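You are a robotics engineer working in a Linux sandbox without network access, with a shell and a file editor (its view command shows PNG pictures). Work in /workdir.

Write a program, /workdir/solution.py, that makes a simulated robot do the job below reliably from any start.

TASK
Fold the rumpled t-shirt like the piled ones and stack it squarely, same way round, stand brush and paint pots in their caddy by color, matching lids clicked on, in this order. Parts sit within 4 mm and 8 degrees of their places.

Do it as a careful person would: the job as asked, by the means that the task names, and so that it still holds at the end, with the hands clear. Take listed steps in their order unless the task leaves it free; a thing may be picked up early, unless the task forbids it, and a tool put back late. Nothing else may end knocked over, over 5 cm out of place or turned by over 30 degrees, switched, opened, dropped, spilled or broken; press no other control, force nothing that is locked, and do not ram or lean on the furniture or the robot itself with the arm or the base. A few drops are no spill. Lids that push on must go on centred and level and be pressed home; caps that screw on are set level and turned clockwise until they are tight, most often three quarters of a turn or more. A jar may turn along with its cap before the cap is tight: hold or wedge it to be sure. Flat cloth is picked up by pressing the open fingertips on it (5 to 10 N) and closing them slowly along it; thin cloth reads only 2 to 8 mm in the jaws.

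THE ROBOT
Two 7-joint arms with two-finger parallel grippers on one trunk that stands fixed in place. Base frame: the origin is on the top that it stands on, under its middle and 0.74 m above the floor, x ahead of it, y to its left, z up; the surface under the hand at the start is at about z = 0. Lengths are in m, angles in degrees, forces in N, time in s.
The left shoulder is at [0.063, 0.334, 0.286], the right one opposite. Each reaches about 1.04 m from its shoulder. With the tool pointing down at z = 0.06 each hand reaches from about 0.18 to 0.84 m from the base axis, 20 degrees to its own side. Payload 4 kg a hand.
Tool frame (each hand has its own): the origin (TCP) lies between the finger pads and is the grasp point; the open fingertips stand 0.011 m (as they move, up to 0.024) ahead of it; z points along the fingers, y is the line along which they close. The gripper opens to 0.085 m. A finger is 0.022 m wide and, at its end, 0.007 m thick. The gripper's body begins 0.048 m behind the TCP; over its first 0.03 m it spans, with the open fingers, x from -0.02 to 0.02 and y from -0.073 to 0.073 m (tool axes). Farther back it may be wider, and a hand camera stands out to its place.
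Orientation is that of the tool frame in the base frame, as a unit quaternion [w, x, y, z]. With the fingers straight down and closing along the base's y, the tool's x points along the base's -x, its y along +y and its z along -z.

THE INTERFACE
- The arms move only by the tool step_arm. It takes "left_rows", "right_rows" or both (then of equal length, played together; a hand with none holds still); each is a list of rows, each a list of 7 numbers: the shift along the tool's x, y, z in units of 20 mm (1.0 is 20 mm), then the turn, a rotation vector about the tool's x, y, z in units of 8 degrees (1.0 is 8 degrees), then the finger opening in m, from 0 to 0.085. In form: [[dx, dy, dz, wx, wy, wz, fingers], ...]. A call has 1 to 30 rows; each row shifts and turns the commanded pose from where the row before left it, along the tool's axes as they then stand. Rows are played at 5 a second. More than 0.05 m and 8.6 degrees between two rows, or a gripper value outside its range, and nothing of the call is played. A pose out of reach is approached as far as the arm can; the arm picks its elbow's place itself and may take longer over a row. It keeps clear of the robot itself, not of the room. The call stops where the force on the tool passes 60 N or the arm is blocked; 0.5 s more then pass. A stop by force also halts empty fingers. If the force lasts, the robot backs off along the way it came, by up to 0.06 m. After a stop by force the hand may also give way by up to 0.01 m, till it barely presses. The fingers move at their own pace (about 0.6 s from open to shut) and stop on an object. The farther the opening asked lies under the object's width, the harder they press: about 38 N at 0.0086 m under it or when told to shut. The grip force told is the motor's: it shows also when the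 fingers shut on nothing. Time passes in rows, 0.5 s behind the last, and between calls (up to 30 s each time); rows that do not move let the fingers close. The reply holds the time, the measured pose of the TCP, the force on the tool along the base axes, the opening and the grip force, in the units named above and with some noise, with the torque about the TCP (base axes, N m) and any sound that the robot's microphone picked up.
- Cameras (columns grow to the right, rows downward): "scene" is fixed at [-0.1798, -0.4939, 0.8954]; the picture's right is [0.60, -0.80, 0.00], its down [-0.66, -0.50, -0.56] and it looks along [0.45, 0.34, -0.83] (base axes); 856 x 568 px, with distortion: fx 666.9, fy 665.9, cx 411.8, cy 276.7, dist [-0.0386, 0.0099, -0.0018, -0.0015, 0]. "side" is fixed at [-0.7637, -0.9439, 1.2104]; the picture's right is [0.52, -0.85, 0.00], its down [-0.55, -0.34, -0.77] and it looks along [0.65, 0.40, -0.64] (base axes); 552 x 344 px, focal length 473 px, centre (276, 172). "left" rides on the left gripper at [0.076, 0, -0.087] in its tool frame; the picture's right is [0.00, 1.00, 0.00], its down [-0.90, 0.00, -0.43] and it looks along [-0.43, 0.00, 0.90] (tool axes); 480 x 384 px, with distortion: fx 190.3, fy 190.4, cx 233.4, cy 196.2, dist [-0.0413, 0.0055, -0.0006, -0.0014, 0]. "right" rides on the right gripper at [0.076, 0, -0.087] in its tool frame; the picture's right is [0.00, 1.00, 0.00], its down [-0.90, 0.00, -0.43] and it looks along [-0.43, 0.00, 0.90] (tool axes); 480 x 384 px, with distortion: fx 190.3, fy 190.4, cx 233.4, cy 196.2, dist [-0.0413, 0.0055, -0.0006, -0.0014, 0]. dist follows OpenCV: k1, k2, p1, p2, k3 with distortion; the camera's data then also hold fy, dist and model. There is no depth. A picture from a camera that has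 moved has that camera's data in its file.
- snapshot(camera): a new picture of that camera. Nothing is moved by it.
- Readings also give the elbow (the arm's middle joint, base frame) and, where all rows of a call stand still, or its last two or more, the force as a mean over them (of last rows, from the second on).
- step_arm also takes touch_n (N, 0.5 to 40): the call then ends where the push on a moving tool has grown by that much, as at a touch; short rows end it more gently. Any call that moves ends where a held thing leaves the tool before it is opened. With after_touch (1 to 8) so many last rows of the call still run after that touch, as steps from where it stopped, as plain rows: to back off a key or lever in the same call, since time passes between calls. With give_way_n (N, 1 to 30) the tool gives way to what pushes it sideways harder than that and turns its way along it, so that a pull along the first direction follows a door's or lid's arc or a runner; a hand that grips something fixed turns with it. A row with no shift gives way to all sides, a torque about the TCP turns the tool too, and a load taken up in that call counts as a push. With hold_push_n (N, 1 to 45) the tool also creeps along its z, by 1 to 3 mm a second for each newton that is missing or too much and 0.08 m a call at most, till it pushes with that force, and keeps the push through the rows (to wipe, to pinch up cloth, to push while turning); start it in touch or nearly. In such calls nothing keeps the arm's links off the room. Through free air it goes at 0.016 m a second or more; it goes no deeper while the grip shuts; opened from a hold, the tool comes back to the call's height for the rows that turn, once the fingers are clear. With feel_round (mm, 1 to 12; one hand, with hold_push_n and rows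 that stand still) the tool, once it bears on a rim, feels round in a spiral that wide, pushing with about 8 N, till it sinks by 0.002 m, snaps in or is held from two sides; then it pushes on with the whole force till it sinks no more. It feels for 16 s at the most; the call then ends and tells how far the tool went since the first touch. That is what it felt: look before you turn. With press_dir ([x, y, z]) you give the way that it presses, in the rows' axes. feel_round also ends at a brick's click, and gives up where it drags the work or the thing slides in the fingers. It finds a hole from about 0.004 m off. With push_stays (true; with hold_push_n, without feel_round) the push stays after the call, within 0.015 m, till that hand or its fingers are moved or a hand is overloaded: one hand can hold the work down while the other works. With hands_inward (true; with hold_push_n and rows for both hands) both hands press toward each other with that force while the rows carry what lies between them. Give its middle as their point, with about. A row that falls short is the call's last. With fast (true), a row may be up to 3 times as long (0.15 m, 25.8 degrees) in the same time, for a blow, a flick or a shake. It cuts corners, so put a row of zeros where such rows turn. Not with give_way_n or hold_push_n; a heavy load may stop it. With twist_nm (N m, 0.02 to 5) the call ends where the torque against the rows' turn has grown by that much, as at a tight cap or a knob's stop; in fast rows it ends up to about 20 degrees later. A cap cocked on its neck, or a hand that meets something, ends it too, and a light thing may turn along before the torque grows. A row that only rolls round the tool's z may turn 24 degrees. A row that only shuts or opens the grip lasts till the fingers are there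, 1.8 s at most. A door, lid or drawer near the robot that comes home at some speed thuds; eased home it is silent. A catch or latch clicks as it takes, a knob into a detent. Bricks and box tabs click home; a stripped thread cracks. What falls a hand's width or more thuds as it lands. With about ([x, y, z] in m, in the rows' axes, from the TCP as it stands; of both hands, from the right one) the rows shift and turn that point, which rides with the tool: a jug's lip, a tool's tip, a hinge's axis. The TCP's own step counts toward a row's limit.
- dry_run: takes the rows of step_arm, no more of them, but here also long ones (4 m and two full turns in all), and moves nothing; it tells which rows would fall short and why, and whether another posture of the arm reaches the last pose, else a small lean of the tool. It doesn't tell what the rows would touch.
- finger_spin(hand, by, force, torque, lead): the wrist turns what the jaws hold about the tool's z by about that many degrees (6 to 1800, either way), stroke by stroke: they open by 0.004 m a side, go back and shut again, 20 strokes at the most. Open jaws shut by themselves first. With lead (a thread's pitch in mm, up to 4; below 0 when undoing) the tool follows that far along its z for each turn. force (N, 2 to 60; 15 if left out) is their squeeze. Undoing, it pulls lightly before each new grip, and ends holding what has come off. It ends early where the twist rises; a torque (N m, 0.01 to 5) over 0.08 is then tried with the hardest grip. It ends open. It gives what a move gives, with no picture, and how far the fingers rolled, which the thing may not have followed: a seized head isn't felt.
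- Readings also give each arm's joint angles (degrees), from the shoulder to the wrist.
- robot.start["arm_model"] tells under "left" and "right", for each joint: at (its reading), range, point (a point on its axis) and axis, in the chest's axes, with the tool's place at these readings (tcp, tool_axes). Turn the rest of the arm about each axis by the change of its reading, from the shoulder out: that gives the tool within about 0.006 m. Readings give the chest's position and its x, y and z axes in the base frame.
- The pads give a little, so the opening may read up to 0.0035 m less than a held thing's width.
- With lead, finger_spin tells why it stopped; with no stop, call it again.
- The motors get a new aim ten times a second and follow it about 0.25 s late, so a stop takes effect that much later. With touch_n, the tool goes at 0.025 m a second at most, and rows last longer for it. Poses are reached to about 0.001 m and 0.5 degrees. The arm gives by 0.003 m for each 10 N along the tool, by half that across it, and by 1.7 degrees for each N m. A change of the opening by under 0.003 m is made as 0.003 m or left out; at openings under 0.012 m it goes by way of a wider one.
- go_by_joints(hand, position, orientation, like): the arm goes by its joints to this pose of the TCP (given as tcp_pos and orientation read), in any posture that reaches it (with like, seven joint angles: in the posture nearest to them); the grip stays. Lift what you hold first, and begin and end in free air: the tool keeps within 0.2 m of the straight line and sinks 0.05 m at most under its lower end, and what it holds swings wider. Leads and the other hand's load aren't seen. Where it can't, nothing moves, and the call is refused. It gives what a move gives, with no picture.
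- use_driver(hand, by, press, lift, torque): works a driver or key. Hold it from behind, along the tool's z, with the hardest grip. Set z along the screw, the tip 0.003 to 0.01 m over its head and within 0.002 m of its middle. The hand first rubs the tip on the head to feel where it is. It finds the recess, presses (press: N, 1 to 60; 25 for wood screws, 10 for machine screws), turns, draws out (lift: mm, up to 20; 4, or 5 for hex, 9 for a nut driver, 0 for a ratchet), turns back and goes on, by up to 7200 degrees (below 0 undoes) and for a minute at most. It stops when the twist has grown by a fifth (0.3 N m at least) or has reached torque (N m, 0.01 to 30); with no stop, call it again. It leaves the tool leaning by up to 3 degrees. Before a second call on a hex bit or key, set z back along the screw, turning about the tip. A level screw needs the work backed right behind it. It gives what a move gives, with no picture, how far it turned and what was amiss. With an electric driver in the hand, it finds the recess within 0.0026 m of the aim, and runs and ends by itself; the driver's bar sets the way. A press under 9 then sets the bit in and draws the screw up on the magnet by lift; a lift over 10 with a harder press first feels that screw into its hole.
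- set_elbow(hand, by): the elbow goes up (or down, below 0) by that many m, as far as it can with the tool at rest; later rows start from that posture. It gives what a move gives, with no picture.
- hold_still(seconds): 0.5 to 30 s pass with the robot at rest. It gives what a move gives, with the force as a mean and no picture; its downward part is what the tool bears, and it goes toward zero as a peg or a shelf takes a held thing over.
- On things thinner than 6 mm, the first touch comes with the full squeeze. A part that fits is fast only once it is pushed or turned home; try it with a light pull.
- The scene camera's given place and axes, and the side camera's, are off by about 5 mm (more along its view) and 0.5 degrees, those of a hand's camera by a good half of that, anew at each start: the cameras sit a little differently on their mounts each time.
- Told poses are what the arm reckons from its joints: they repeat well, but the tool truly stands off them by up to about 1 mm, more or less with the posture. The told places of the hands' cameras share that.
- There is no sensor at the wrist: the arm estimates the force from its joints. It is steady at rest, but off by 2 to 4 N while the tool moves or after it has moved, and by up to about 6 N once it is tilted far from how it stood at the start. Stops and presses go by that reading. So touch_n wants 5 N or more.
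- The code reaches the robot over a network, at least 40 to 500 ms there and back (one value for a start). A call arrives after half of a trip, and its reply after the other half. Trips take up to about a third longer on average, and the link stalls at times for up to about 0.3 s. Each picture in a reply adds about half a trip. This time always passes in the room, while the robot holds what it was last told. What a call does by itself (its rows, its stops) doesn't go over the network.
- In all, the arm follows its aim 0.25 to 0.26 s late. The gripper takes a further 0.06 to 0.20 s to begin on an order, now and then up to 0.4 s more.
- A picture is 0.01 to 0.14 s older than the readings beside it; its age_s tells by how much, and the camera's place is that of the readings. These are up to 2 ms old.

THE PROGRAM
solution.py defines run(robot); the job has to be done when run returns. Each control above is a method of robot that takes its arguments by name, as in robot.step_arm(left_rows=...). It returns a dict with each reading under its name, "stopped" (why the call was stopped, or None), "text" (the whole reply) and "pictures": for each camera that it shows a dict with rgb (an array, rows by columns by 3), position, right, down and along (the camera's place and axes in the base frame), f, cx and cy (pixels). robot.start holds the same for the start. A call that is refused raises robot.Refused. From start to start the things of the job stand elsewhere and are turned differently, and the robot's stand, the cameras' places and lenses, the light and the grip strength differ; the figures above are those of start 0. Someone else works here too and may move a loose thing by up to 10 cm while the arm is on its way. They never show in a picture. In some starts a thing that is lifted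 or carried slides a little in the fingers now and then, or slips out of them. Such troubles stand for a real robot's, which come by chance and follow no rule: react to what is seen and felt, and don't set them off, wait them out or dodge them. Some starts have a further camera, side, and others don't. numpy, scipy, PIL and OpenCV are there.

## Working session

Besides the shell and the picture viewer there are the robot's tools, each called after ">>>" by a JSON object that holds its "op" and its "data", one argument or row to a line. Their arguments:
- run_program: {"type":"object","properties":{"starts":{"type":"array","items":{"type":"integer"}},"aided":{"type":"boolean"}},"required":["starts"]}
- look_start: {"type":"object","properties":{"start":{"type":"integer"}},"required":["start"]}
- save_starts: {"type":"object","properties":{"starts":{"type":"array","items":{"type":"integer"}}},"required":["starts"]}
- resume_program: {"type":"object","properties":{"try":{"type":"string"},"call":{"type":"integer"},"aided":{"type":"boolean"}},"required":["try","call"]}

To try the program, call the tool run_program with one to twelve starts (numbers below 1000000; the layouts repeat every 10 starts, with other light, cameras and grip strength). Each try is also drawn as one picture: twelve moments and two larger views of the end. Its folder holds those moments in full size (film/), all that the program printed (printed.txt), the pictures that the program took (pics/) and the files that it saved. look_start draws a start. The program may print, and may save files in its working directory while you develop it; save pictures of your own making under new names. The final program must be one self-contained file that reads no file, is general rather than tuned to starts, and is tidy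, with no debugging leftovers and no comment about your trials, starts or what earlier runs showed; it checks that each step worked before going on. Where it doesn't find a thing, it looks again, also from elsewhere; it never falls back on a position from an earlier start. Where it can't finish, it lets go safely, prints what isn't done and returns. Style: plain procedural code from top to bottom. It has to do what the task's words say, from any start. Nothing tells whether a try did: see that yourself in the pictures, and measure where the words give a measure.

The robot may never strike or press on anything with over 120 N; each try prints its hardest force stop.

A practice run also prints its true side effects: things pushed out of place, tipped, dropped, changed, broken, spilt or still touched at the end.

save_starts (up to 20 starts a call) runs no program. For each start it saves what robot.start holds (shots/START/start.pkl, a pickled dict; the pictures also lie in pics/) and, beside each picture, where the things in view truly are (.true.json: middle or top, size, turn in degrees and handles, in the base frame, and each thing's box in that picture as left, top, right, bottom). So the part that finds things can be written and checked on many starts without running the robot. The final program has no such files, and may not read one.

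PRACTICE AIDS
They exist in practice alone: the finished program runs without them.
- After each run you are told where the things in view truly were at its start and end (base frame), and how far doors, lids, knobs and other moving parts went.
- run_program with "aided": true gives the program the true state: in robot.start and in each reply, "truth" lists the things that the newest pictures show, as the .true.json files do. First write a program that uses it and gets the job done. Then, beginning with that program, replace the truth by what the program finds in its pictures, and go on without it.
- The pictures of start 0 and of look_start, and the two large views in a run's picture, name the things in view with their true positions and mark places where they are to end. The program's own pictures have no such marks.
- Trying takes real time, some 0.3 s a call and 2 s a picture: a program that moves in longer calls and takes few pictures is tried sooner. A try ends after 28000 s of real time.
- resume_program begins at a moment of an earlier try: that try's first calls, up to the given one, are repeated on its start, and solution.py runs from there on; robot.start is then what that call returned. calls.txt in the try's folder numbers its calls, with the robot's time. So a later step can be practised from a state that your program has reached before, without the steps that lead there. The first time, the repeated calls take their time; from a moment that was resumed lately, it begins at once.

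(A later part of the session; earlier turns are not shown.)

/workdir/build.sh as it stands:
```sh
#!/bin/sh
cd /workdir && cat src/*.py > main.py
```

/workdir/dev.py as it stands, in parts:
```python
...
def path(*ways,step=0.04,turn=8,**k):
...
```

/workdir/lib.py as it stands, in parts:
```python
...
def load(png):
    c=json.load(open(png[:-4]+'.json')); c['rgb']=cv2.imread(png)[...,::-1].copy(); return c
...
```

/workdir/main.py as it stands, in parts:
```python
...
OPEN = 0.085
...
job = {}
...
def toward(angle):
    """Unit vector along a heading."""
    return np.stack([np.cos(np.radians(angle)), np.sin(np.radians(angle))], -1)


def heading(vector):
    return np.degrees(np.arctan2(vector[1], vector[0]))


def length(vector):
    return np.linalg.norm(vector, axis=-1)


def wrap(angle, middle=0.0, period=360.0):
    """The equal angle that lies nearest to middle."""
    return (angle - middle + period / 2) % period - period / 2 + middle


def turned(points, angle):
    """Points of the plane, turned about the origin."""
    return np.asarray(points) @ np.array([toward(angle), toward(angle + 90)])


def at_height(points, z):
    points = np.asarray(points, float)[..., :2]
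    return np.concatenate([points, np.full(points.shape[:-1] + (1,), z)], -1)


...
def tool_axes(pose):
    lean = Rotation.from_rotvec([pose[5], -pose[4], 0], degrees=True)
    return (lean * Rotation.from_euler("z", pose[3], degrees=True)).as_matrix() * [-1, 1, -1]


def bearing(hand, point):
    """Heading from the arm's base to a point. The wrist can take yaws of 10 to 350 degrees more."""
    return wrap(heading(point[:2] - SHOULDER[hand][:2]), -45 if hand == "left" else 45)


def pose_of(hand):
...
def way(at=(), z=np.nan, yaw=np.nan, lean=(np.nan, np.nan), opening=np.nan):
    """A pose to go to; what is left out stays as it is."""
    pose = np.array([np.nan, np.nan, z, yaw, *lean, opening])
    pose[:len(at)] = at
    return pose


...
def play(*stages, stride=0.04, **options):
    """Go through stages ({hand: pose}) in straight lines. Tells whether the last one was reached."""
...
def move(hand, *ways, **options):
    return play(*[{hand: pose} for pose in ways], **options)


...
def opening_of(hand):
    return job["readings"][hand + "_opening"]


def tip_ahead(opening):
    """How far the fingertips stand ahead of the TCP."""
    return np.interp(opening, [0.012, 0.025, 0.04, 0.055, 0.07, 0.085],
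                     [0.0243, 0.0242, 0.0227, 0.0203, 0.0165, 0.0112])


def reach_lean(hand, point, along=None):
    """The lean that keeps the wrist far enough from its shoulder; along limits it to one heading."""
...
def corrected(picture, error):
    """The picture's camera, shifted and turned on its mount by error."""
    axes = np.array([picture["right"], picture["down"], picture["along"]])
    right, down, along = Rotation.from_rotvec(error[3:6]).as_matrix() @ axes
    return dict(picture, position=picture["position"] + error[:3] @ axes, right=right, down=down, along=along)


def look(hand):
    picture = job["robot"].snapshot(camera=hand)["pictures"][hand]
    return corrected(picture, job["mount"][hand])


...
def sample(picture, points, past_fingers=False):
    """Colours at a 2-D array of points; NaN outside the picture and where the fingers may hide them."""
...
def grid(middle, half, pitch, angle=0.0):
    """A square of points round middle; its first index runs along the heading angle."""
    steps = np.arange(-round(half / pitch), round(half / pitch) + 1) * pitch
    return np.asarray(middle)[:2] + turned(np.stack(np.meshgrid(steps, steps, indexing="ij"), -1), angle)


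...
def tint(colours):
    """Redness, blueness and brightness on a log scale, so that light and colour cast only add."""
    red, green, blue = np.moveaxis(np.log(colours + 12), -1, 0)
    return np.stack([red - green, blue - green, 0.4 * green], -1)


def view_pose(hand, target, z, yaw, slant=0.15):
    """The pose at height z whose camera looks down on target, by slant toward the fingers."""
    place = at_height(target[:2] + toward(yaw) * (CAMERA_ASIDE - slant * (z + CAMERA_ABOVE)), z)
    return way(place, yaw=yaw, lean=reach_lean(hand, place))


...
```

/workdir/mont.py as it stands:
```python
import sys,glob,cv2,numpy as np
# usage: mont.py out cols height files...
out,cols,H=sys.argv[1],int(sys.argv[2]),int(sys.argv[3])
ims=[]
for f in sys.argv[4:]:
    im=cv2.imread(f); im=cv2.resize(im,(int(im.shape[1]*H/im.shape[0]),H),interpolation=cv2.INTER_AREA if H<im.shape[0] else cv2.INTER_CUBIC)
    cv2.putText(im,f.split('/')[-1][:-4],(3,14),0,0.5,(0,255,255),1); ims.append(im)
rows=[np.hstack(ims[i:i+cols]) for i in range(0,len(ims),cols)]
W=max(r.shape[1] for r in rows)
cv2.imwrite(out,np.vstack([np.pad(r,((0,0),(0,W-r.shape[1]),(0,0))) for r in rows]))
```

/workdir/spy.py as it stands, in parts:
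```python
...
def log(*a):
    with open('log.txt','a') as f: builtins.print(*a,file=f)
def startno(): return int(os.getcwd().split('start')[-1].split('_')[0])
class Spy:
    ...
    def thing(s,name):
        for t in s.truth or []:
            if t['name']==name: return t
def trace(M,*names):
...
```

```bash
cd /workdir; cat > t10.py <<'E'
import glob,numpy as np,time
from lib import load
from main import *
def wall_in(picture):
    places = np.stack(np.meshgrid(np.arange(0.34, 0.8, 0.002), np.arange(-0.5, 0.1, 0.01), indexing="ij"), -1)
    scores=[]
    for angle in np.arange(15,76):
        light = np.log(sample(picture, at_height(turned(places, angle), 0)).mean(2) + 12)
        dip = (np.roll(light, 8, 0) - light)[8:]
        scores.append(np.nan_to_num(np.minimum(dip, 0.4)).mean(1))
    scores=np.array(scores); a,d=np.unravel_index(scores.argmax(),scores.shape)
    return 15+a, round(places[d+8,0,0],3), round(scores.max(),3)
for s in range(20):
    p=corrected(load(f'shots/{s}/pics/000_left.png'),np.zeros(6)); print(s,wall_in(p),end='; ')
for f in ('006_start6/pics/021_left','007_start6/pics/038_left','013_start6/pics/085_left'):
    print(wall_in(corrected(load(f'runs/{f}.png'),np.zeros(6))))
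E
python t10.py; python mont.py v/a.png 4 300 shots/{0,2,3,5}/pics/000_left.png
```

```text
0 (np.int64(45), np.float64(0.584), np.float32(0.256)); 1 (np.int64(45), np.float64(0.53), np.float32(0.322)); 2 (np.int64(44), np.float64(0.49), np.float32(0.373)); 3 (np.int64(45), np.float64(0.522), np.float32(0.348)); 4 (np.int64(45), np.float64(0.534), np.float32(0.201)); 5 (np.int64(45), np.float64(0.582), np.float32(0.305)); 6 (np.int64(45), np.float64(0.586), np.float32(0.298)); 7 (np.int64(45), np.float64(0.476), np.float32(0.29)); 8 (np.int64(45), np.float64(0.584), np.float32(0.309)); 9 (np.int64(45), np.float64(0.482), np.float32(0.333)); 10 (np.int64(45), np.float64(0.582), np.float32(0.318)); 11 (np.int64(45), np.float64(0.536), np.float32(0.338)); 12 (np.int64(45), np.float64(0.478), np.float32(0.4)); 13 (np.int64(45), np.float64(0.522), np.float32(0.351)); 14 (np.int64(45), np.float64(0.528), np.float32(0.344)); 15 (np.int64(45), np.float64(0.584), np.float32(0.303)); 16 (np.int64(46), np.float64(0.574), np.float32(0.256)); 17 (np.int64(45), np.float64(0.48), np.float32(0.4)); 18 (np.int64(45), np.float64(0.578), np.float32(0.314)); 19 (np.int64(45), np.float64(0.486), np.float32(0.392)); (np.int64(41), np.float64(0.426), np.float32(0.165))
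(np.int64(45), np.float64(0.458), np.float32(0.084))
(np.int64(22), np.float64(0.356), np.float32(0.051))
```

View /workdir/v/a.png

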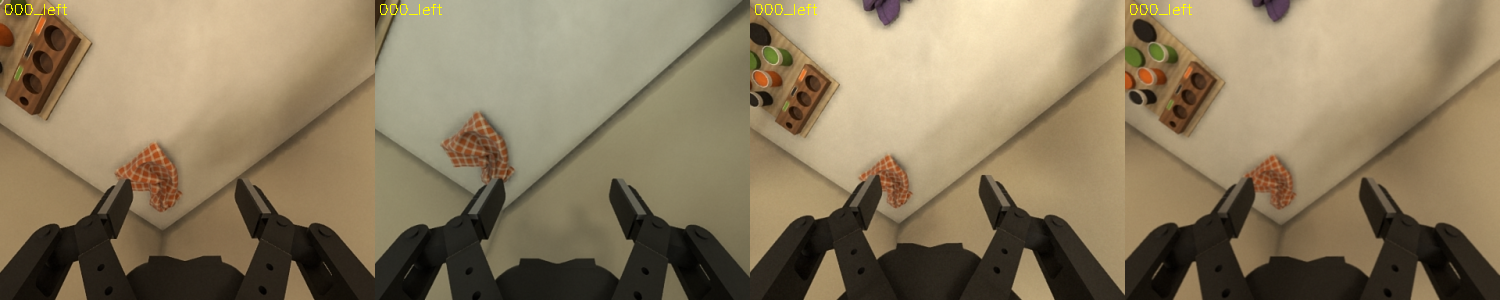

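```bash
cd /workdir; cat > src/b1_shirt_see.py <<'E'


# ---------------------------------------------------------------- seeing the shirt

CLOTH_PITCH = 0.0025
HEM_WIDTH, SHIRT_LENGTH, SHIRT_SPAN = 0.29, 0.395, 0.47


def wall_in(picture):
    """The table's edge at the wall ahead, as (distance, heading), or None."""
    places = np.stack(np.meshgrid(np.arange(0.34, 0.8, 0.002), np.arange(-0.5, 0.1, 0.01), indexing="ij"), -1)
    edges = []
    for angle in range(15, 76):
        light = np.log(sample(picture, at_height(turned(places, angle), 0)).mean(2) + 12)
        drop = np.nan_to_num(np.minimum(light[:-6] - light[6:], 0.4)).mean(1)
        edges.append((drop.max(), places[drop.argmax() + 3, 0, 0], angle))
    return max(edges)[1:] if max(edges)[0] > 0.09 else None


def pieces_in(pictures, around, z):
    """The pieces of shirt cloth near a place on which the pictures agree.

    Each has the points that it covers at height z, those of its print, and whether all of it is in view.
    """
    points = grid(around, 0.4, CLOTH_PITCH)
    tints = np.array([tint(sample(picture, at_height(points, z))) for picture in pictures])
    seen = np.isfinite(tints).all(-1)
    tints -= np.nanmedian(tints, (1, 2), keepdims=True)
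    purple = (tints[..., 1] > 0.25) & (tints[..., 0] > 0.08)
    orange = (tints[..., 0] > 0.4) & (tints[..., 1] < -0.25)
    covered = (purple | orange | ~seen).all(0)
    labels, count = ndimage.label(ndimage.binary_closing(ndimage.binary_opening(covered & purple.any(0))))
    unseen = ndimage.binary_dilation(~seen.any(0), iterations=3, border_value=1)
    pieces = []
    for blob in (labels == k + 1 for k in range(count)):
        if blob.sum() * CLOTH_PITCH ** 2 > 0.002:
            hull = cv2.convexHull(cv2.findNonZero(blob.astype(np.uint8)))
            printed = (cv2.fillConvexPoly(np.zeros(blob.shape, np.uint8), hull, 1) > 0) & covered & orange.any(0)
            blob = ndimage.binary_fill_holes(blob | ndimage.binary_closing(blob | printed, iterations=2))
            pieces.append({"points": points[blob], "print": points[printed & blob], "whole": not unseen[blob].any()})
    return pieces


def area(points):
    return len(points) * CLOTH_PITCH ** 2


def farthest(points, angle):
    """The point that lies farthest toward a heading."""
    along = points @ toward(angle)
    return points[along > along.max() - CLOTH_PITCH].mean(0)


def inside(points, tip, by):
    """The place that lies a little way into the cloth from a tip of it."""
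    inward = points[length(points - tip) < 0.04].mean(0) - tip
    return tip + by * inward / length(inward)


def tips_of(points):
    """The outline's corners, sharpest first."""
    hull = cv2.convexHull(points.astype(np.float32))[:, 0].astype(float)
    tips = []
    for tip in sorted(hull, key=lambda corner: (length(points - corner) < 0.03).sum()):
        if all(length(tip - other) > 0.05 for other in tips):
            tips.append(tip)
    return tips


def hem_of(points):
    """The end of the outline that is most like a flat hem: (likeness, heading into the shirt, its two corners)."""
    depth, ends = 0.1, []
    for angle in np.arange(0, 360, 1.5):
        along, across = turned(points, -angle).T
        along = along - np.partition(along, 40)[40]
        strip = across[along < depth]
        middle = np.median(strip)
        shared = area(strip[abs(strip - middle) < HEM_WIDTH / 2])
        ends.append((shared / (area(strip) + HEM_WIDTH * depth - shared), angle))
    likeness, angle = max(ends)
    along = points @ toward(angle)
    strip = points[along < along.min() + depth]
    return likeness, angle, [farthest(strip, angle + 135), farthest(strip, angle - 135)]
E
cat > src/b2_shirt_do.py <<'E'


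# ---------------------------------------------------------------- spreading the shirt

WORK_MIDDLE = 0.28
SIDE = {"left": -1, "right": 1}
HANG_HEIGHT, CLEAR_HEIGHT, LAID_HEIGHT = 0.42, 0.12, 0.032


def spot(aside, back):
    """A place on the table, so far to the right of the free part's middle and back from the wall."""
    distance, ahead = job["wall"]
    return turned((distance - back, -WORK_MIDDLE - aside), ahead)


def yaw_near(hand, point, wanted):
    """The yaw nearest to the wanted one that the wrist can take at a point."""
    out = bearing(hand, point)
    return np.clip(wrap(wanted, out + 180), out + 18, out + 342)


def find_wall():
    for place, yaw in (((0.38, 0.0), 135), ((0.36, 0.08), 90), ((0.42, 0.04), 45)):
        move("left", way(place, z=0.33, yaw=yaw))
        job["wall"] = wall_in(look("left"))
        if job["wall"] is not None:
            return
    raise RuntimeError("the table's far edge is not to be seen")


def cloth_view(around, z, yaw, slant=0.15):
    """A picture from the left hand over a place, with the right hand out of the way."""
    low = {hand: way(z=CLEAR_HEIGHT) for hand in HANDS if pose_of(hand)[2] < CLEAR_HEIGHT - 0.01}
    aside = spot(0.27, 0.33)
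    play(*[low] * bool(low), {"left": view_pose("left", around, z, yaw, slant),
                              "right": way(aside, z=0.3, yaw=yaw_near("right", aside, job["wall"][1] + 110), lean=(0, 0))})
    return look("left")


def see_shirt(close=False):
    """Look for the shirt till all of it shows. From close by, two views tell where a heap's foot is."""
    ahead = job["wall"][1]
    for around in (spot(0, 0.29), spot(-0.05, 0.45), spot(0.1, 0.4), spot(-0.15, 0.25)):
        for _ in range(3):
            pictures = [cloth_view(around, 0.4, ahead)]
            pieces = [piece for piece in pieces_in(pictures, around, 0.004)
                      if (piece["points"].mean(0) - spot(0, 0)) @ toward(ahead - 90) > -0.36]
            if not pieces:
                break
            shirt = max(pieces, key=lambda piece: len(piece["points"]))
            if shirt["whole"]:
                return shirt
            around = (farthest(shirt["points"], ahead) + farthest(shirt["points"], ahead + 180)) / 2
            around += toward(ahead - 90) * ((spot(0, 0) - around) @ toward(ahead - 90))
    raise RuntimeError("the shirt is not to be seen")


def holds_cloth(hand):
    return job["opening"][hand] == 0 and opening_of(hand) > 0.001


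def pinch(places, yaws, opening=0.03, leans=None):
    """Press the open fingertips on the cloth and close them along it. Tells whether all hands hold it."""
    leans = leans or {hand: reach_lean(hand, at_height(places[hand], 0.025), yaws[hand]) for hand in places}

    def stage(opening, rise, **more):
        poses = {hand: way(yaw=yaws[hand], lean=leans[hand], opening=opening) for hand in places}
        for hand, pose in poses.items():
            axes = tool_axes(pose)
            pose[:3] = at_height(places[hand], rise + 0.011 * abs(axes[2, 0])) - axes[:, 2] * tip_ahead(opening)
        return dict(poses, **more)

    if play(stage(opening, 0.09), stage(opening, 0.015)):
        play(stage(opening, -0.001, stride=0.007), stage(0, -0.001))
    return all(holds_cloth(hand) for hand in places)


def release(hands, opening=0.035):
    play({hand: way(opening=opening) for hand in hands}, {hand: way(opening=opening) for hand in hands})
    play({hand: way(z=max(pose_of(hand)[2], CLEAR_HEIGHT)) for hand in hands})


def trail(hand, height):
    """Lift what one hand holds and lay it out along the wall, toward that hand's side."""
    start, end = spot(-0.17 * SIDE[hand], 0.28), spot(0.23 * SIDE[hand], 0.28)
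    yaw = yaw_near(hand, end, pose_of(hand)[3])
    move(hand, way(start, z=height, lean=(0, 0)), way(end, z=LAID_HEIGHT, yaw=yaw))


def hands_for(places):
    """Give the left hand the place that lies farther to the left."""
    return dict(zip(HANDS, sorted(places, key=lambda place: -place @ toward(job["wall"][1] + 70))))


def hang_and_lay(places, outward, drop, stretch):
    """Lift the shirt by two places, let it hang free and lay it down toward the wall (outward) or the robot."""
    places, ahead = hands_for(places), job["wall"][1]
    line = places["right"] - places["left"]
    yaws = {hand: yaw_near(hand, places[hand], heading(line) + 180) for hand in HANDS}
    turn = wrap(ahead - 90 - heading(line))

    def stage(span, back, z, **more):
        spots = {hand: spot(SIDE[hand] * span / 2, back) for hand in HANDS}
        return dict({hand: way(spots[hand], z=z, yaw=yap, lean=reach_lean(hand, at_height(spots[hand], z)))
                     for hand in HANDS for yap in [yaw_near(hand, spots[hand], yaws[hand] + turn)]}, **more)

    span = length(line) - 0.006
    if pinch(places, yaws) and play(stage(span, 0.29, HANG_HEIGHT)):
        if stretch:
            play(stage(SHIRT_SPAN, 0.29, HANG_HEIGHT, stride=0.003), touch_n=6)
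            span = length((pose_of("left") - pose_of("right"))[:2]) - 0.015
        first, last = (0.11 + drop, 0.11) if outward else (0.09, 0.45)
        if all(map(holds_cloth, HANDS)):
            play(stage(span, first, HANG_HEIGHT), stage(span, first, drop), stage(span, last, LAID_HEIGHT))
    lay_down()


def lay_down():
    """Let go of the cloth, but not from a height."""
    holding_high = [hand for hand in HANDS if holds_cloth(hand) and pose_of(hand)[2] > CLEAR_HEIGHT]
    empty = [hand for hand in HANDS if hand not in holding_high and job["opening"][hand] < OPEN]
    if empty:
        release(empty)
    if holding_high:
        play({hand: way(spot(0.2 * SIDE[hand], 0.28), z=LAID_HEIGHT) for hand in holding_high})
        release(holding_high)
E
sed -i 's/yaw=yap, lean/yaw=yaw, lean/; s/for yap in \[/for yaw in [/' src/b2_shirt_do.py
./build.sh
cat > viz.py <<'E'
"""dev only: save top views of what the program sees"""
import numpy as np, cv2, os
from spy import log
S={'n':0,'im':None}
def px(p):
    q=(np.asarray(p)[...,:2]-S['c']); r=np.array([.7071,-.7071]); u=np.array([.7071,.7071])
    return np.stack([S['w']/2+q@r/S['res'],S['h']/2-q@u/S['res']],-1).round().astype(int)
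def flush():
    if S['im'] is not None: cv2.imwrite(f"m{S['n']:02d}.png",S['im'][...,::-1])
def top(M,pic,c,pieces=(),w=400,h=340,res=0.0016,z=0.004):
    S.update(n=S['n']+1,c=np.array(c[:2]),w=w,h=h,res=res)
    a=(np.arange(w)-w/2)*res; b=(h/2-np.arange(h))*res
    P=S['c']+a[None,:,None]*np.array([.7071,-.7071])+b[:,None,None]*np.array([.7071,.7071])
    im=np.nan_to_num(M.sample(pic,M.at_height(P,z),True)).clip(0,255); im=(im*min(1.6,170/np.median(im))).clip(0,255).astype(np.uint8).copy()
    for pc in pieces:
        m=np.zeros((h,w),np.uint8); q=px(pc['points']); k=(q>=0).all(1)&(q[:,0]<w)&(q[:,1]<h); m[q[k,1],q[k,0]]=1
        m=cv2.morphologyEx(m,cv2.MORPH_CLOSE,np.ones((3,3)))
        cv2.drawContours(im,cv2.findContours(m,cv2.RETR_EXTERNAL,cv2.CHAIN_APPROX_NONE)[0],-1,(0,255,0) if pc['whole'] else (255,0,0),1)
    S['im']=im; flush(); log('MAP',S['n'])
def mark(p,col=(255,255,0),t=None):
    if S['im'] is None: return
    cv2.drawMarker(S['im'],tuple(map(int,px(p))),col,cv2.MARKER_CROSS,9,1)
    if t: cv2.putText(S['im'],t,tuple(map(int,px(p)+[4,-4])),0,0.4,col,1)
    flush()
def hook(M,robot):
    f=M.pieces_in
    def g(pics,around,z):
        r=f(pics,around,z); small=bool(r) and np.ptp(max(r,key=lambda p:len(p['points']))['points'],axis=0).max()<0.3 and pics[-1]['position'][2]<0.42
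        top(M,pics[-1],around,r,z=z,res=0.001 if small else 0.0016)
        t=robot.thing('purple t-shirt')
        if t and 'own_corners' in t:
            for n,p in zip(('H','h','S','s','N'),t['own_corners']+[t['neck']]): mark(p,(0,255,255),n)
            log('TRUTH',{k:v for k,v in t.items() if k in('centre','top_z','lies_open','size')})
        return r
    M.pieces_in=g
    p=M.pinch
    def q(places,*a,**k):
        for h in places: mark(places[h],t=h[0].upper())
        r=p(places,*a,**k); log('PINCH',places,a,r); return r
    M.pinch=q
E
cat > solution.py <<'E'
import sys; sys.path.insert(0,'/workdir')
import main as M, viz
from main import *
from spy import *
trace(M,'wall_in','hem_of')
def run(robot):
    robot=Spy(robot); viz.hook(M,robot); k=startno()
    job.update(robot=robot,readings=dict(robot.start),opening={h:OPEN for h in HANDS},mount={h:np.zeros(6) for h in HANDS},sounds=[],caddy=None,labels=None,seated=[])
    move('right',way([0.42,-0.42,0.3],yaw=150))
    find_wall()
    sh=see_shirt(); P=sh['points']
    tip=min(tips_of(P)[:3],key=lambda t:length(t-spot(0.1,0.29))); p=inside(P,tip,0.012)
    if M.pinch({'right':p},{'right':yaw_near('right',p,heading(p-tip)+90)}):
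        trail('right',0.45 if k<10 else 0.12)
    lay_down()
    for i in range(2):
        sh=see_shirt(); P=sh['points']; M.hem_of(P)
        T=tips_of(P); a,b=max(itertools.combinations(T,2),key=lambda ab:length(ab[0]-ab[1]))
        if i==0: hang_and_lay([inside(P,a,0.012),inside(P,b,0.012)],True,0.33,True)
E
```

```text
(no output)
```

>>> {"op": "run_program", "data": {
  "starts": [2,6,12,16],
  "aided": true
}}

```text
start 2: the program ran to its end; ended at 56 s after 22 calls; force stops 0; side effects: none; picture: runs/020_start2/film.png
truly, at the start (base frame, m): purple t-shirt middle [0.069, -0.169, 0.032], its own corners (two of the hem, then the upper outer ends) [[0.023, -0.251, 0.004], [0.091, -0.201, 0.001], [0.172, -0.167, 0.003], [-0.018, -0.134, 0.009]], the middle of its top edge [0.094, -0.082, 0.01], 22% lying open; orange paint pot middle [0.293, -0.506, 0.028], turned -45.0 degrees; black paint pot middle [0.344, -0.556, 0.028], turned -45.0 degrees; green paint pot middle [0.243, -0.455, 0.028], turned -45.0 degrees; stencil brush middle [0.202, -0.598, 0.042], turned -45.0 degrees; orange pot lid middle [0.299, -0.607, 0.012], turned -45.0 degrees; black pot lid middle [0.192, -0.5, 0.012], turned -45.0 degrees; green pot lid middle [0.245, -0.554, 0.012], turned -45.0 degrees; orange napkin middle [0.666, -0.219, 0.014], its own corners [[0.731, -0.228, 0.001], [0.711, -0.136, 0.004], [0.562, -0.237, 0.001], [0.702, -0.329, 0.001]], 34% lying open; paint board middle [0.286, -0.513, 0.003], turned -45.0 degrees
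truly, at the end (base frame, m): purple t-shirt middle [0.42, 0.008, 0.007], its own corners (two of the hem, then the upper outer ends) [[0.202, 0.048, 0.007], [0.353, -0.182, 0.002], [0.627, -0.109, 0.002], [0.335, 0.184, 0.009]], the middle of its top edge [0.425, -0.026, 0.002], 68% lying open; orange paint pot middle [0.293, -0.506, 0.028], turned -45.0 degrees; black paint pot middle [0.344, -0.556, 0.028], turned -45.0 degrees; green paint pot middle [0.243, -0.455, 0.028], turned -45.0 degrees; stencil brush middle [0.202, -0.598, 0.042], turned -45.0 degrees; orange pot lid middle [0.299, -0.607, 0.012], turned -45.0 degrees; black pot lid middle [0.192, -0.5, 0.012], turned -45.0 degrees; green pot lid middle [0.245, -0.554, 0.012], turned -45.0 degrees; orange napkin middle [0.666, -0.219, 0.014], its own corners [[0.731, -0.228, 0.001], [0.711, -0.136, 0.004], [0.562, -0.237, 0.001], [0.702, -0.329, 0.001]], 34% lying open; paint caddy middle [0.357, -0.442, 0.018], turned -45.0 degrees; paint board middle [0.286, -0.513, 0.003], turned -45.0 degrees

start 6: the program ran to its end; ended at 33 s after 19 calls; force stops 0; side effects: none; picture: runs/020_start6/film.png
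truly, at the start (base frame, m): purple t-shirt middle [0.175, -0.134, 0.032], its own corners (two of the hem, then the upper outer ends) [[0.129, -0.216, 0.004], [0.197, -0.165, 0.001], [0.278, -0.132, 0.003], [0.088, -0.099, 0.009]], the middle of its top edge [0.2, -0.047, 0.01], 22% lying open; orange paint pot middle [0.4, -0.47, 0.028], turned -45.0 degrees; black paint pot middle [0.45, -0.521, 0.028], turned -45.0 degrees; green paint pot middle [0.349, -0.419, 0.028], turned -45.0 degrees; stencil brush middle [0.308, -0.562, 0.042], turned -45.0 degrees; orange pot lid middle [0.405, -0.572, 0.012], turned -45.0 degrees; black pot lid middle [0.298, -0.465, 0.012], turned -45.0 degrees; green pot lid middle [0.351, -0.518, 0.012], turned -45.0 degrees; paint caddy middle [0.463, -0.407, 0.018], turned -45.0 degrees; paint board middle [0.392, -0.477, 0.003], turned -45.0 degrees
truly, at the end (base frame, m): purple t-shirt middle [0.175, -0.134, 0.032], its own corners (two of the hem, then the upper outer ends) [[0.129, -0.216, 0.004], [0.197, -0.165, 0.001], [0.278, -0.132, 0.003], [0.088, -0.099, 0.009]], the middle of its top edge [0.2, -0.047, 0.01], 22% lying open; orange paint pot middle [0.4, -0.47, 0.028], turned -45.0 degrees; black paint pot middle [0.45, -0.521, 0.028], turned -45.0 degrees; green paint pot middle [0.349, -0.419, 0.028], turned -45.0 degrees; stencil brush middle [0.308, -0.562, 0.042], turned -45.0 degrees; orange pot lid middle [0.405, -0.572, 0.012], turned -45.0 degrees; black pot lid middle [0.298, -0.465, 0.012], turned -45.0 degrees; green pot lid middle [0.351, -0.518, 0.012], turned -45.0 degrees; orange napkin middle [0.772, -0.183, 0.014], its own corners [[0.837, -0.192, 0.001], [0.817, -0.101, 0.004], [0.669,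 -0.202, 0.001], [0.808, -0.294, 0.001]], 34% lying open; paint caddy middle [0.463, -0.407, 0.018], turned -45.0 degrees; paint board middle [0.392, -0.477, 0.003], turned -45.0 degrees

start 12: the program ran to its end; ended at 60 s after 22 calls; force stops 0; side effects: none; picture: runs/020_start12/film.png
truly, at the start (base frame, m): purple t-shirt middle [0.069, -0.169, 0.032], its own corners (two of the hem, then the upper outer ends) [[0.023, -0.251, 0.004], [0.091, -0.201, 0.001], [0.172, -0.167, 0.003], [-0.018, -0.134, 0.009]], the middle of its top edge [0.094, -0.082, 0.01], 22% lying open; orange paint pot middle [0.293, -0.506, 0.028], turned -45.0 degrees; black paint pot middle [0.344, -0.556, 0.028], turned -45.0 degrees; green paint pot middle [0.243, -0.455, 0.028], turned -45.0 degrees; stencil brush middle [0.202, -0.598, 0.042], turned -45.0 degrees; orange pot lid middle [0.299, -0.607, 0.012], turned -45.0 degrees; black pot lid middle [0.192, -0.5, 0.012], turned -45.0 degrees; green pot lid middle [0.245, -0.554, 0.012], turned -45.0 degrees; paint board middle [0.286, -0.513, 0.003], turned -45.0 degrees
truly, at the end (base frame, m): purple t-shirt middle [0.374, 0.05, 0.007], its own corners (two of the hem, then the upper outer ends) [[0.156, 0.033, 0.006], [0.368, -0.162, 0.003], [0.586, -0.042, 0.007], [0.268, 0.203, 0.003]], the middle of its top edge [0.39, 0.023, 0.002], 66% lying open; orange paint pot middle [0.293, -0.506, 0.028], turned -45.0 degrees; black paint pot middle [0.344, -0.556, 0.028], turned -45.0 degrees; green paint pot middle [0.243, -0.455, 0.028], turned -45.0 degrees; stencil brush middle [0.202, -0.598, 0.042], turned -45.0 degrees; orange pot lid middle [0.299, -0.607, 0.012], turned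 -45.0 degrees; black pot lid middle [0.192, -0.5, 0.012], turned -45.0 degrees; green pot lid middle [0.245, -0.554, 0.012], turned -45.0 degrees; orange napkin middle [0.666, -0.219, 0.014], its own corners [[0.731, -0.228, 0.001], [0.711, -0.136, 0.004], [0.562, -0.237, 0.001], [0.702, -0.329, 0.001]], 34% lying open; paint caddy middle [0.357, -0.442, 0.018], turned -45.0 degrees; paint board middle [0.286, -0.513, 0.003], turned -45.0 degrees

start 16: the program ran to its end; ended at 32 s after 19 calls; force stops 0; side effects: none; picture: runs/020_start16/film.png
truly, at the start (base frame, m): purple t-shirt middle [0.175, -0.134, 0.032], its own corners (two of the hem, then the upper outer ends) [[0.129, -0.216, 0.004], [0.197, -0.165, 0.001], [0.278, -0.132, 0.003], [0.088, -0.099, 0.009]], the middle of its top edge [0.2, -0.047, 0.01], 22% lying open; orange paint pot middle [0.4, -0.47, 0.028], turned -45.0 degrees; black paint pot middle [0.45, -0.521, 0.028], turned -45.0 degrees; green paint pot middle [0.349, -0.419, 0.028], turned -45.0 degrees; stencil brush middle [0.308, -0.562, 0.042], turned -45.0 degrees; orange pot lid middle [0.405, -0.572, 0.012], turned -45.0 degrees; black pot lid middle [0.298, -0.465, 0.012], turned -45.0 degrees; green pot lid middle [0.351, -0.518, 0.012], turned -45.0 degrees; paint board middle [0.392, -0.477, 0.003], turned -45.0 degrees; paint caddy middle [0.463, -0.407, 0.018], turned -45.0 degrees
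truly, at the end (base frame, m): purple t-shirt middle [0.175, -0.134, 0.032], its own corners (two of the hem, then the upper outer ends) [[0.129, -0.216, 0.004], [0.197, -0.165, 0.001], [0.278, -0.132, 0.003], [0.088, -0.099, 0.009]], the middle of its top edge [0.2, -0.047, 0.01], 22% lying open; orange paint pot middle [0.4, -0.47, 0.028], turned -45.0 degrees; black paint pot middle [0.45, -0.521, 0.028], turned -45.0 degrees; green paint pot middle [0.349, -0.419, 0.028], turned -45.0 degrees; stencil brush middle [0.308, -0.562, 0.042], turned -45.0 degrees; orange pot lid middle [0.405, -0.572, 0.012], turned -45.0 degrees; black pot lid middle [0.298, -0.465, 0.012], turned -45.0 degrees; green pot lid middle [0.351, -0.518, 0.012], turned -45.0 degrees; orange napkin middle [0.772, -0.183, 0.014], its own corners [[0.837, -0.192, 0.001], [0.817, -0.101, 0.004], [0.669, -0.202, 0.001], [0.808, -0.294, 0.001]], 34% lying open; paint caddy middle [0.463, -0.407, 0.018], turned -45.0 degrees; paint board middle [0.392, -0.477, 0.003], turned -45.0 degrees
```

```bash
cd /workdir; python mont.py v/a.png 4 340 runs/020_start2/m0[1-4].png runs/020_start12/m0[1-4].png runs/020_start6/m0[1-4].png; cut -c1-260 runs/020_start2/log.txt; cut -c1-260 runs/020_start6/log.txt | sed -n 8,16p
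```

```text
#1 t=4.4 rt=4  r[0.4207, -0.4199, 0.3] F[0.2, 0.0, 1.3] o=0.0853/0.0  
#2 t=8.4 rt=8  l[0.3802, -0.0005, 0.3305] F[0.9, 1.6, -2.1] o=0.0853/0.0  
#3 snap left
WALL_IN <pic> -> (0.4780, 45)
#4 t=11.5 rt=12  l[0.3335, -0.0636, 0.3998] F[1.8, 1.8, -0.3] o=0.0853/0.0 r[0.4929, -0.2833, 0.301] F[0.9, -1.5, 0.8] o=0.0853/0.0  
#5 snap left
MAP 1
TRUTH {'centre': [0.069, -0.169, 0.032], 'top_z': 0.115, 'lies_open': 0.22}
#6 t=13.5 rt=15  l[0.1781, -0.216, 0.3999] F[0.3, 0.7, -1.5] o=0.0853/0.0 r[0.494, -0.2844, 0.2995] F[0.6, -0.5, 1.4] o=0.0853/0.0  
#7 snap left
MAP 2
TRUTH {'centre': [0.069, -0.169, 0.032], 'top_z': 0.115, 'lies_open': 0.22}
#8 t=17.5 rt=20  r[0.2543, -0.2027, 0.166] F[1.6, -0.9, 2.1] o=0.0304/0.0  ['right hand out of reach, approached as far as the arm can: row 10 (row 10: the arm would meet the other arm; short by 0.019 m and 5.0 degrees)']
PINCH {'right': array([ 0.1607, -0.1755])} ({'right': np.float64(254.39206898826237)},) False
#9 t=18.7 rt=21  r[0.2543, -0.2027, 0.1658] F[1.4, -0.7, 2.3] o=0.0356/0.0  
#10 t=19.4 rt=22  r[0.2543, -0.2027, 0.1658] F[1.3, -0.7, 2.3] o=0.0356/0.1  
#11 t=20.2 rt=23  l[0.1801, -0.2143, 0.4003] F[0.2, -0.5, -1.9] o=0.0853/0.0 r[0.2615, -0.2054, 0.17] F[-0.2, 0.0, 1.0] o=0.0356/0.1  ['left hand out of reach, approached as far as the arm can: row 1 (row 1: the arm would meet the other arm; short by 0.02 m an
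#12 snap left
MAP 3
TRUTH {'centre': [0.069, -0.169, 0.032], 'top_z': 0.115, 'lies_open': 0.22}
HEM_OF <(3825, 2)> -> (0.5407, 288.0000, ([ 0.1049 -0.0861], [-0.0341 -0.1408]))
#13 t=25.4 rt=31  l[-0.0328, -0.1718, 0.0388] F[0.2, 1.6, -0.8] o=0.0296/0.0 r[0.1688, -0.1744, 0.0413] F[1.1, -1.3, 0.7] o=0.0304/0.0  
#14 t=32.0 rt=80  l[-0.0327, -0.1733, 0.0265] F[-0.2, 1.8, 3.6] o=0.0031/22.2 r[0.1698, -0.1747, 0.0263] F[0.8, -1.4, 5.0] o=0.0036/5.0  
PINCH {'left': array([-0.0324, -0.1724]), 'right': array([ 0.1618, -0.1747])} ({'left': np.float64(179.32397546879747), 'right': np.float64(179.32397546879747)},) True
#15 t=35.5 rt=109  l[0.2646, -0.0, 0.4185] F[1.2, 1.8, -0.8] o=0.0031/22.0 r[0.3981, -0.1319, 0.4187] F[0.3, -1.3, 0.2] o=0.0036/3.8  
#16 t=42.1 rt=144 {'touch_n': 6} l[0.2008, 0.0632, 0.4184] F[1.1, 0.1, 0.1] o=0.0031/21.6 r[0.4596, -0.1939, 0.4184] F[-0.8, 0.4, 1.1] o=0.0036/3.9  
#17 t=46.3 rt=167 {'touch_n': 6} l[0.1641, 0.1001, 0.4189] F[4.8, -3.5, -1.4] o=0.0031/21.7 r[0.4952, -0.2285, 0.4191] F[-3.5, 5.0, 0.7] o=0.0036/4.0  
#18 t=50.6 rt=192  l[0.2963, 0.2207, 0.0326] F[2.8, -0.3, -0.3] o=0.0031/21.4 r[0.6186, -0.0993, 0.0305] F[-2.0, 0.8, 2.1] o=0.0036/3.7  
#19 t=52.0 rt=201  l[0.2959, 0.2228, 0.0312] F[1.0, 1.4, -1.1] o=0.0351/0.1 r[0.6188, -0.1003, 0.032] F[1.4, -0.9, 0.9] o=0.0356/0.0  
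#20 t=53.2 rt=205  l[0.2957, 0.2228, 0.1215] F[0.0, 1.3, -1.7] o=0.0351/0.0 r[0.6182, -0.1006, 0.1201] F[2.0, -0.4, 0.4] o=0.0356/0.1  
#21 t=56.2 rt=209  l[0.3326, -0.0628, 0.3996] F[-0.2, 1.8, -1.4] o=0.0351/0.0 r[0.4942, -0.2839, 0.3001] F[1.2, 0.0, -0.3] o=0.0356/0.1  
#22 snap left
MAP 4
TRUTH {'centre': [0.42, 0.008, 0.007], 'top_z': 0.024, 'lies_open': 0.68}
HEM_OF <(12500, 2)> -> (0.9834, 33.0000, ([0.2068 0.0479], [ 0.3501 -0.1859]))
TRUTH {'centre': [0.175, -0.134, 0.032], 'top_z': 0.115, 'lies_open': 0.22}
#6 t=14.7 rt=16  l[0.2526, -0.1447, 0.3995] F[-0.7, -4.0, 0.0] o=0.0851/0.1 r[0.5688, -0.2148, 0.3002] F[1.7, -0.1, 0.4] o=0.0851/0.1  
#7 snap left
MAP 2
TRUTH {'centre': [0.175, -0.134, 0.032], 'top_z': 0.115, 'lies_open': 0.22}
#8 t=19.2 rt=21  r[0.3466, -0.1569, 0.1608] F[1.1, 0.0, -3.6] o=0.0296/0.1  ['right hand out of reach, approached as far as the arm can: row 11 (row 11: the arm would meet the other arm; short by 0.014 m and 4.0 degrees)']
PINCH {'right': array([ 0.272 , -0.1372])} ({'right': np.float64(261.8222078129321)},) False
#9 t=20.5 rt=22  r[0.3477, -0.1572, 0.1607] F[1.3, 0.1, -3.3] o=0.0348/0.0  
#10 t=21.4 rt=24  r[0.3477, -0.1573, 0.1607] F[1.3, 0.1, -3.3] o=0.0348/0.0  
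```

View /workdir/v/a.png

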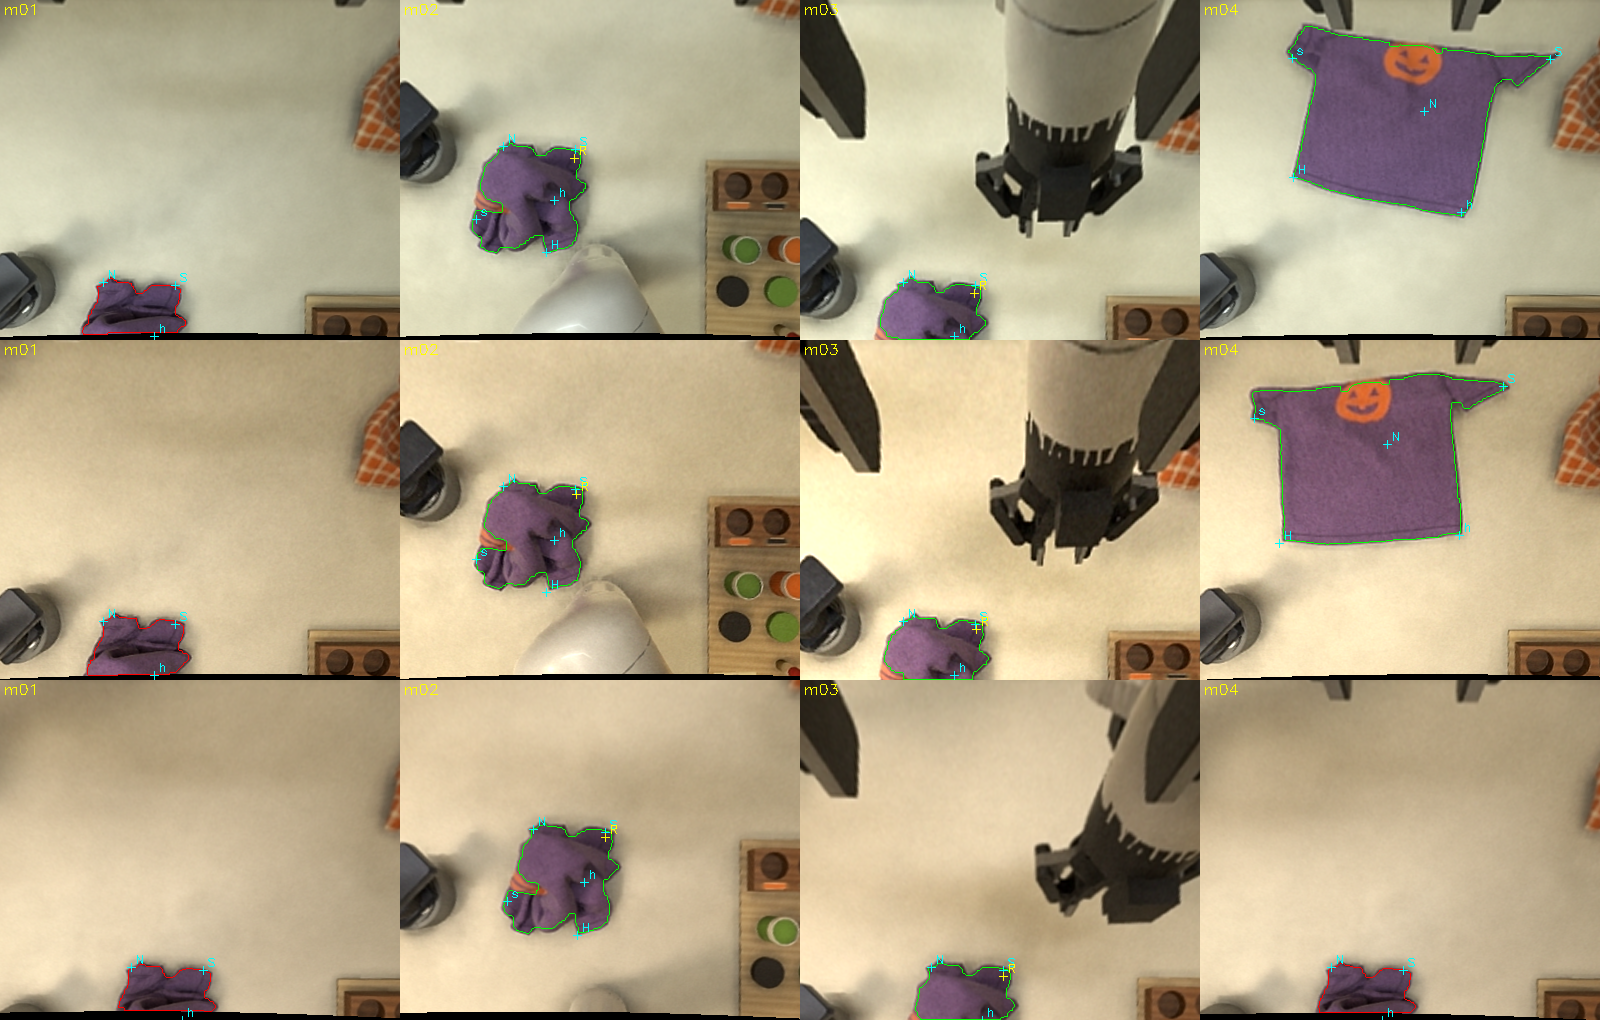

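```bash
cd /workdir; python - <<'E'
f='src/b2_shirt_do.py'; s=open(f).read()
a=s.index('def trail('); b=s.index('def hands_for')
s=s[:a]+s[b:]
s=s.replace('''def hang_and_lay(places, outward, drop, stretch):''','''def hang_and_lay(places, outward, drop, stretch=False):''')
s=s.replace('''    places, ahead = hands_for(places), job["wall"][1]
''','''    ahead = job["wall"][1]
''')
s=s.replace('''(0.11 + drop, 0.11) if outward else (0.09, 0.45)''','''(0.11 + drop, 0.11) if outward else (0.08, 0.44)''')
s=s.replace('''            play(stage(SHIRT_SPAN, 0.29, HANG_HEIGHT, stride=0.003), touch_n=6)''','''            play(stage(SHIRT_SPAN, 0.29, HANG_HEIGHT, stride=0.005), touch_n=6)''')
s+='''

def hang_by_tips(points, attempt):
    """Hang the shirt up by two tips that lie far apart. After a diagonal fold, take another pair."""
    pairs = sorted(itertools.combinations(tips_of(points), 2), key=lambda pair: -length(pair[0] - pair[1]))
    if attempt:
        pairs = [pair for pair in pairs if length(pair[0] - pair[1]) < 0.42] or pairs
    hang_and_lay(hands_for([inside(points, tip, 0.012) for tip in pairs[0]]), True, 0.33, stretch=True)


def hang_by_hem(shirt, angle, corners):
    """Hang the shirt up by its hem and lay it down the way that leaves its print underneath."""
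    places = hands_for([inside(shirt["points"], corner, 0.017) for corner in corners])
    hem_is_near = toward(angle - 90) @ (places["right"] - places["left"]) > 0
    hang_and_lay(places, hem_is_near == (area(shirt["print"]) > 0.001), SHIRT_LENGTH - 0.015)
'''
open(f,'w').write(s)
E
./build.sh
cat > solution.py <<'E'
import sys; sys.path.insert(0,'/workdir')
import main as M, viz
from main import *
from spy import *
trace(M,'wall_in','hem_of')
def run(robot):
    robot=Spy(robot); viz.hook(M,robot); k=startno()
    job.update(robot=robot,readings=dict(robot.start),opening={h:OPEN for h in HANDS},mount={h:np.zeros(6) for h in HANDS},sounds=[],caddy=None,labels=None,seated=[])
    move('right',way([0.42,-0.42,0.3],yaw=150))
    find_wall()
    for i in range(4):
        sh=see_shirt(); P=sh['points']; like,angle,corners=M.hem_of(P)
        if i==3: break
        if like>0.88: hang_by_hem(sh,angle,corners)
        else: hang_by_tips(P,i)
E
```

```text
(no output)
```

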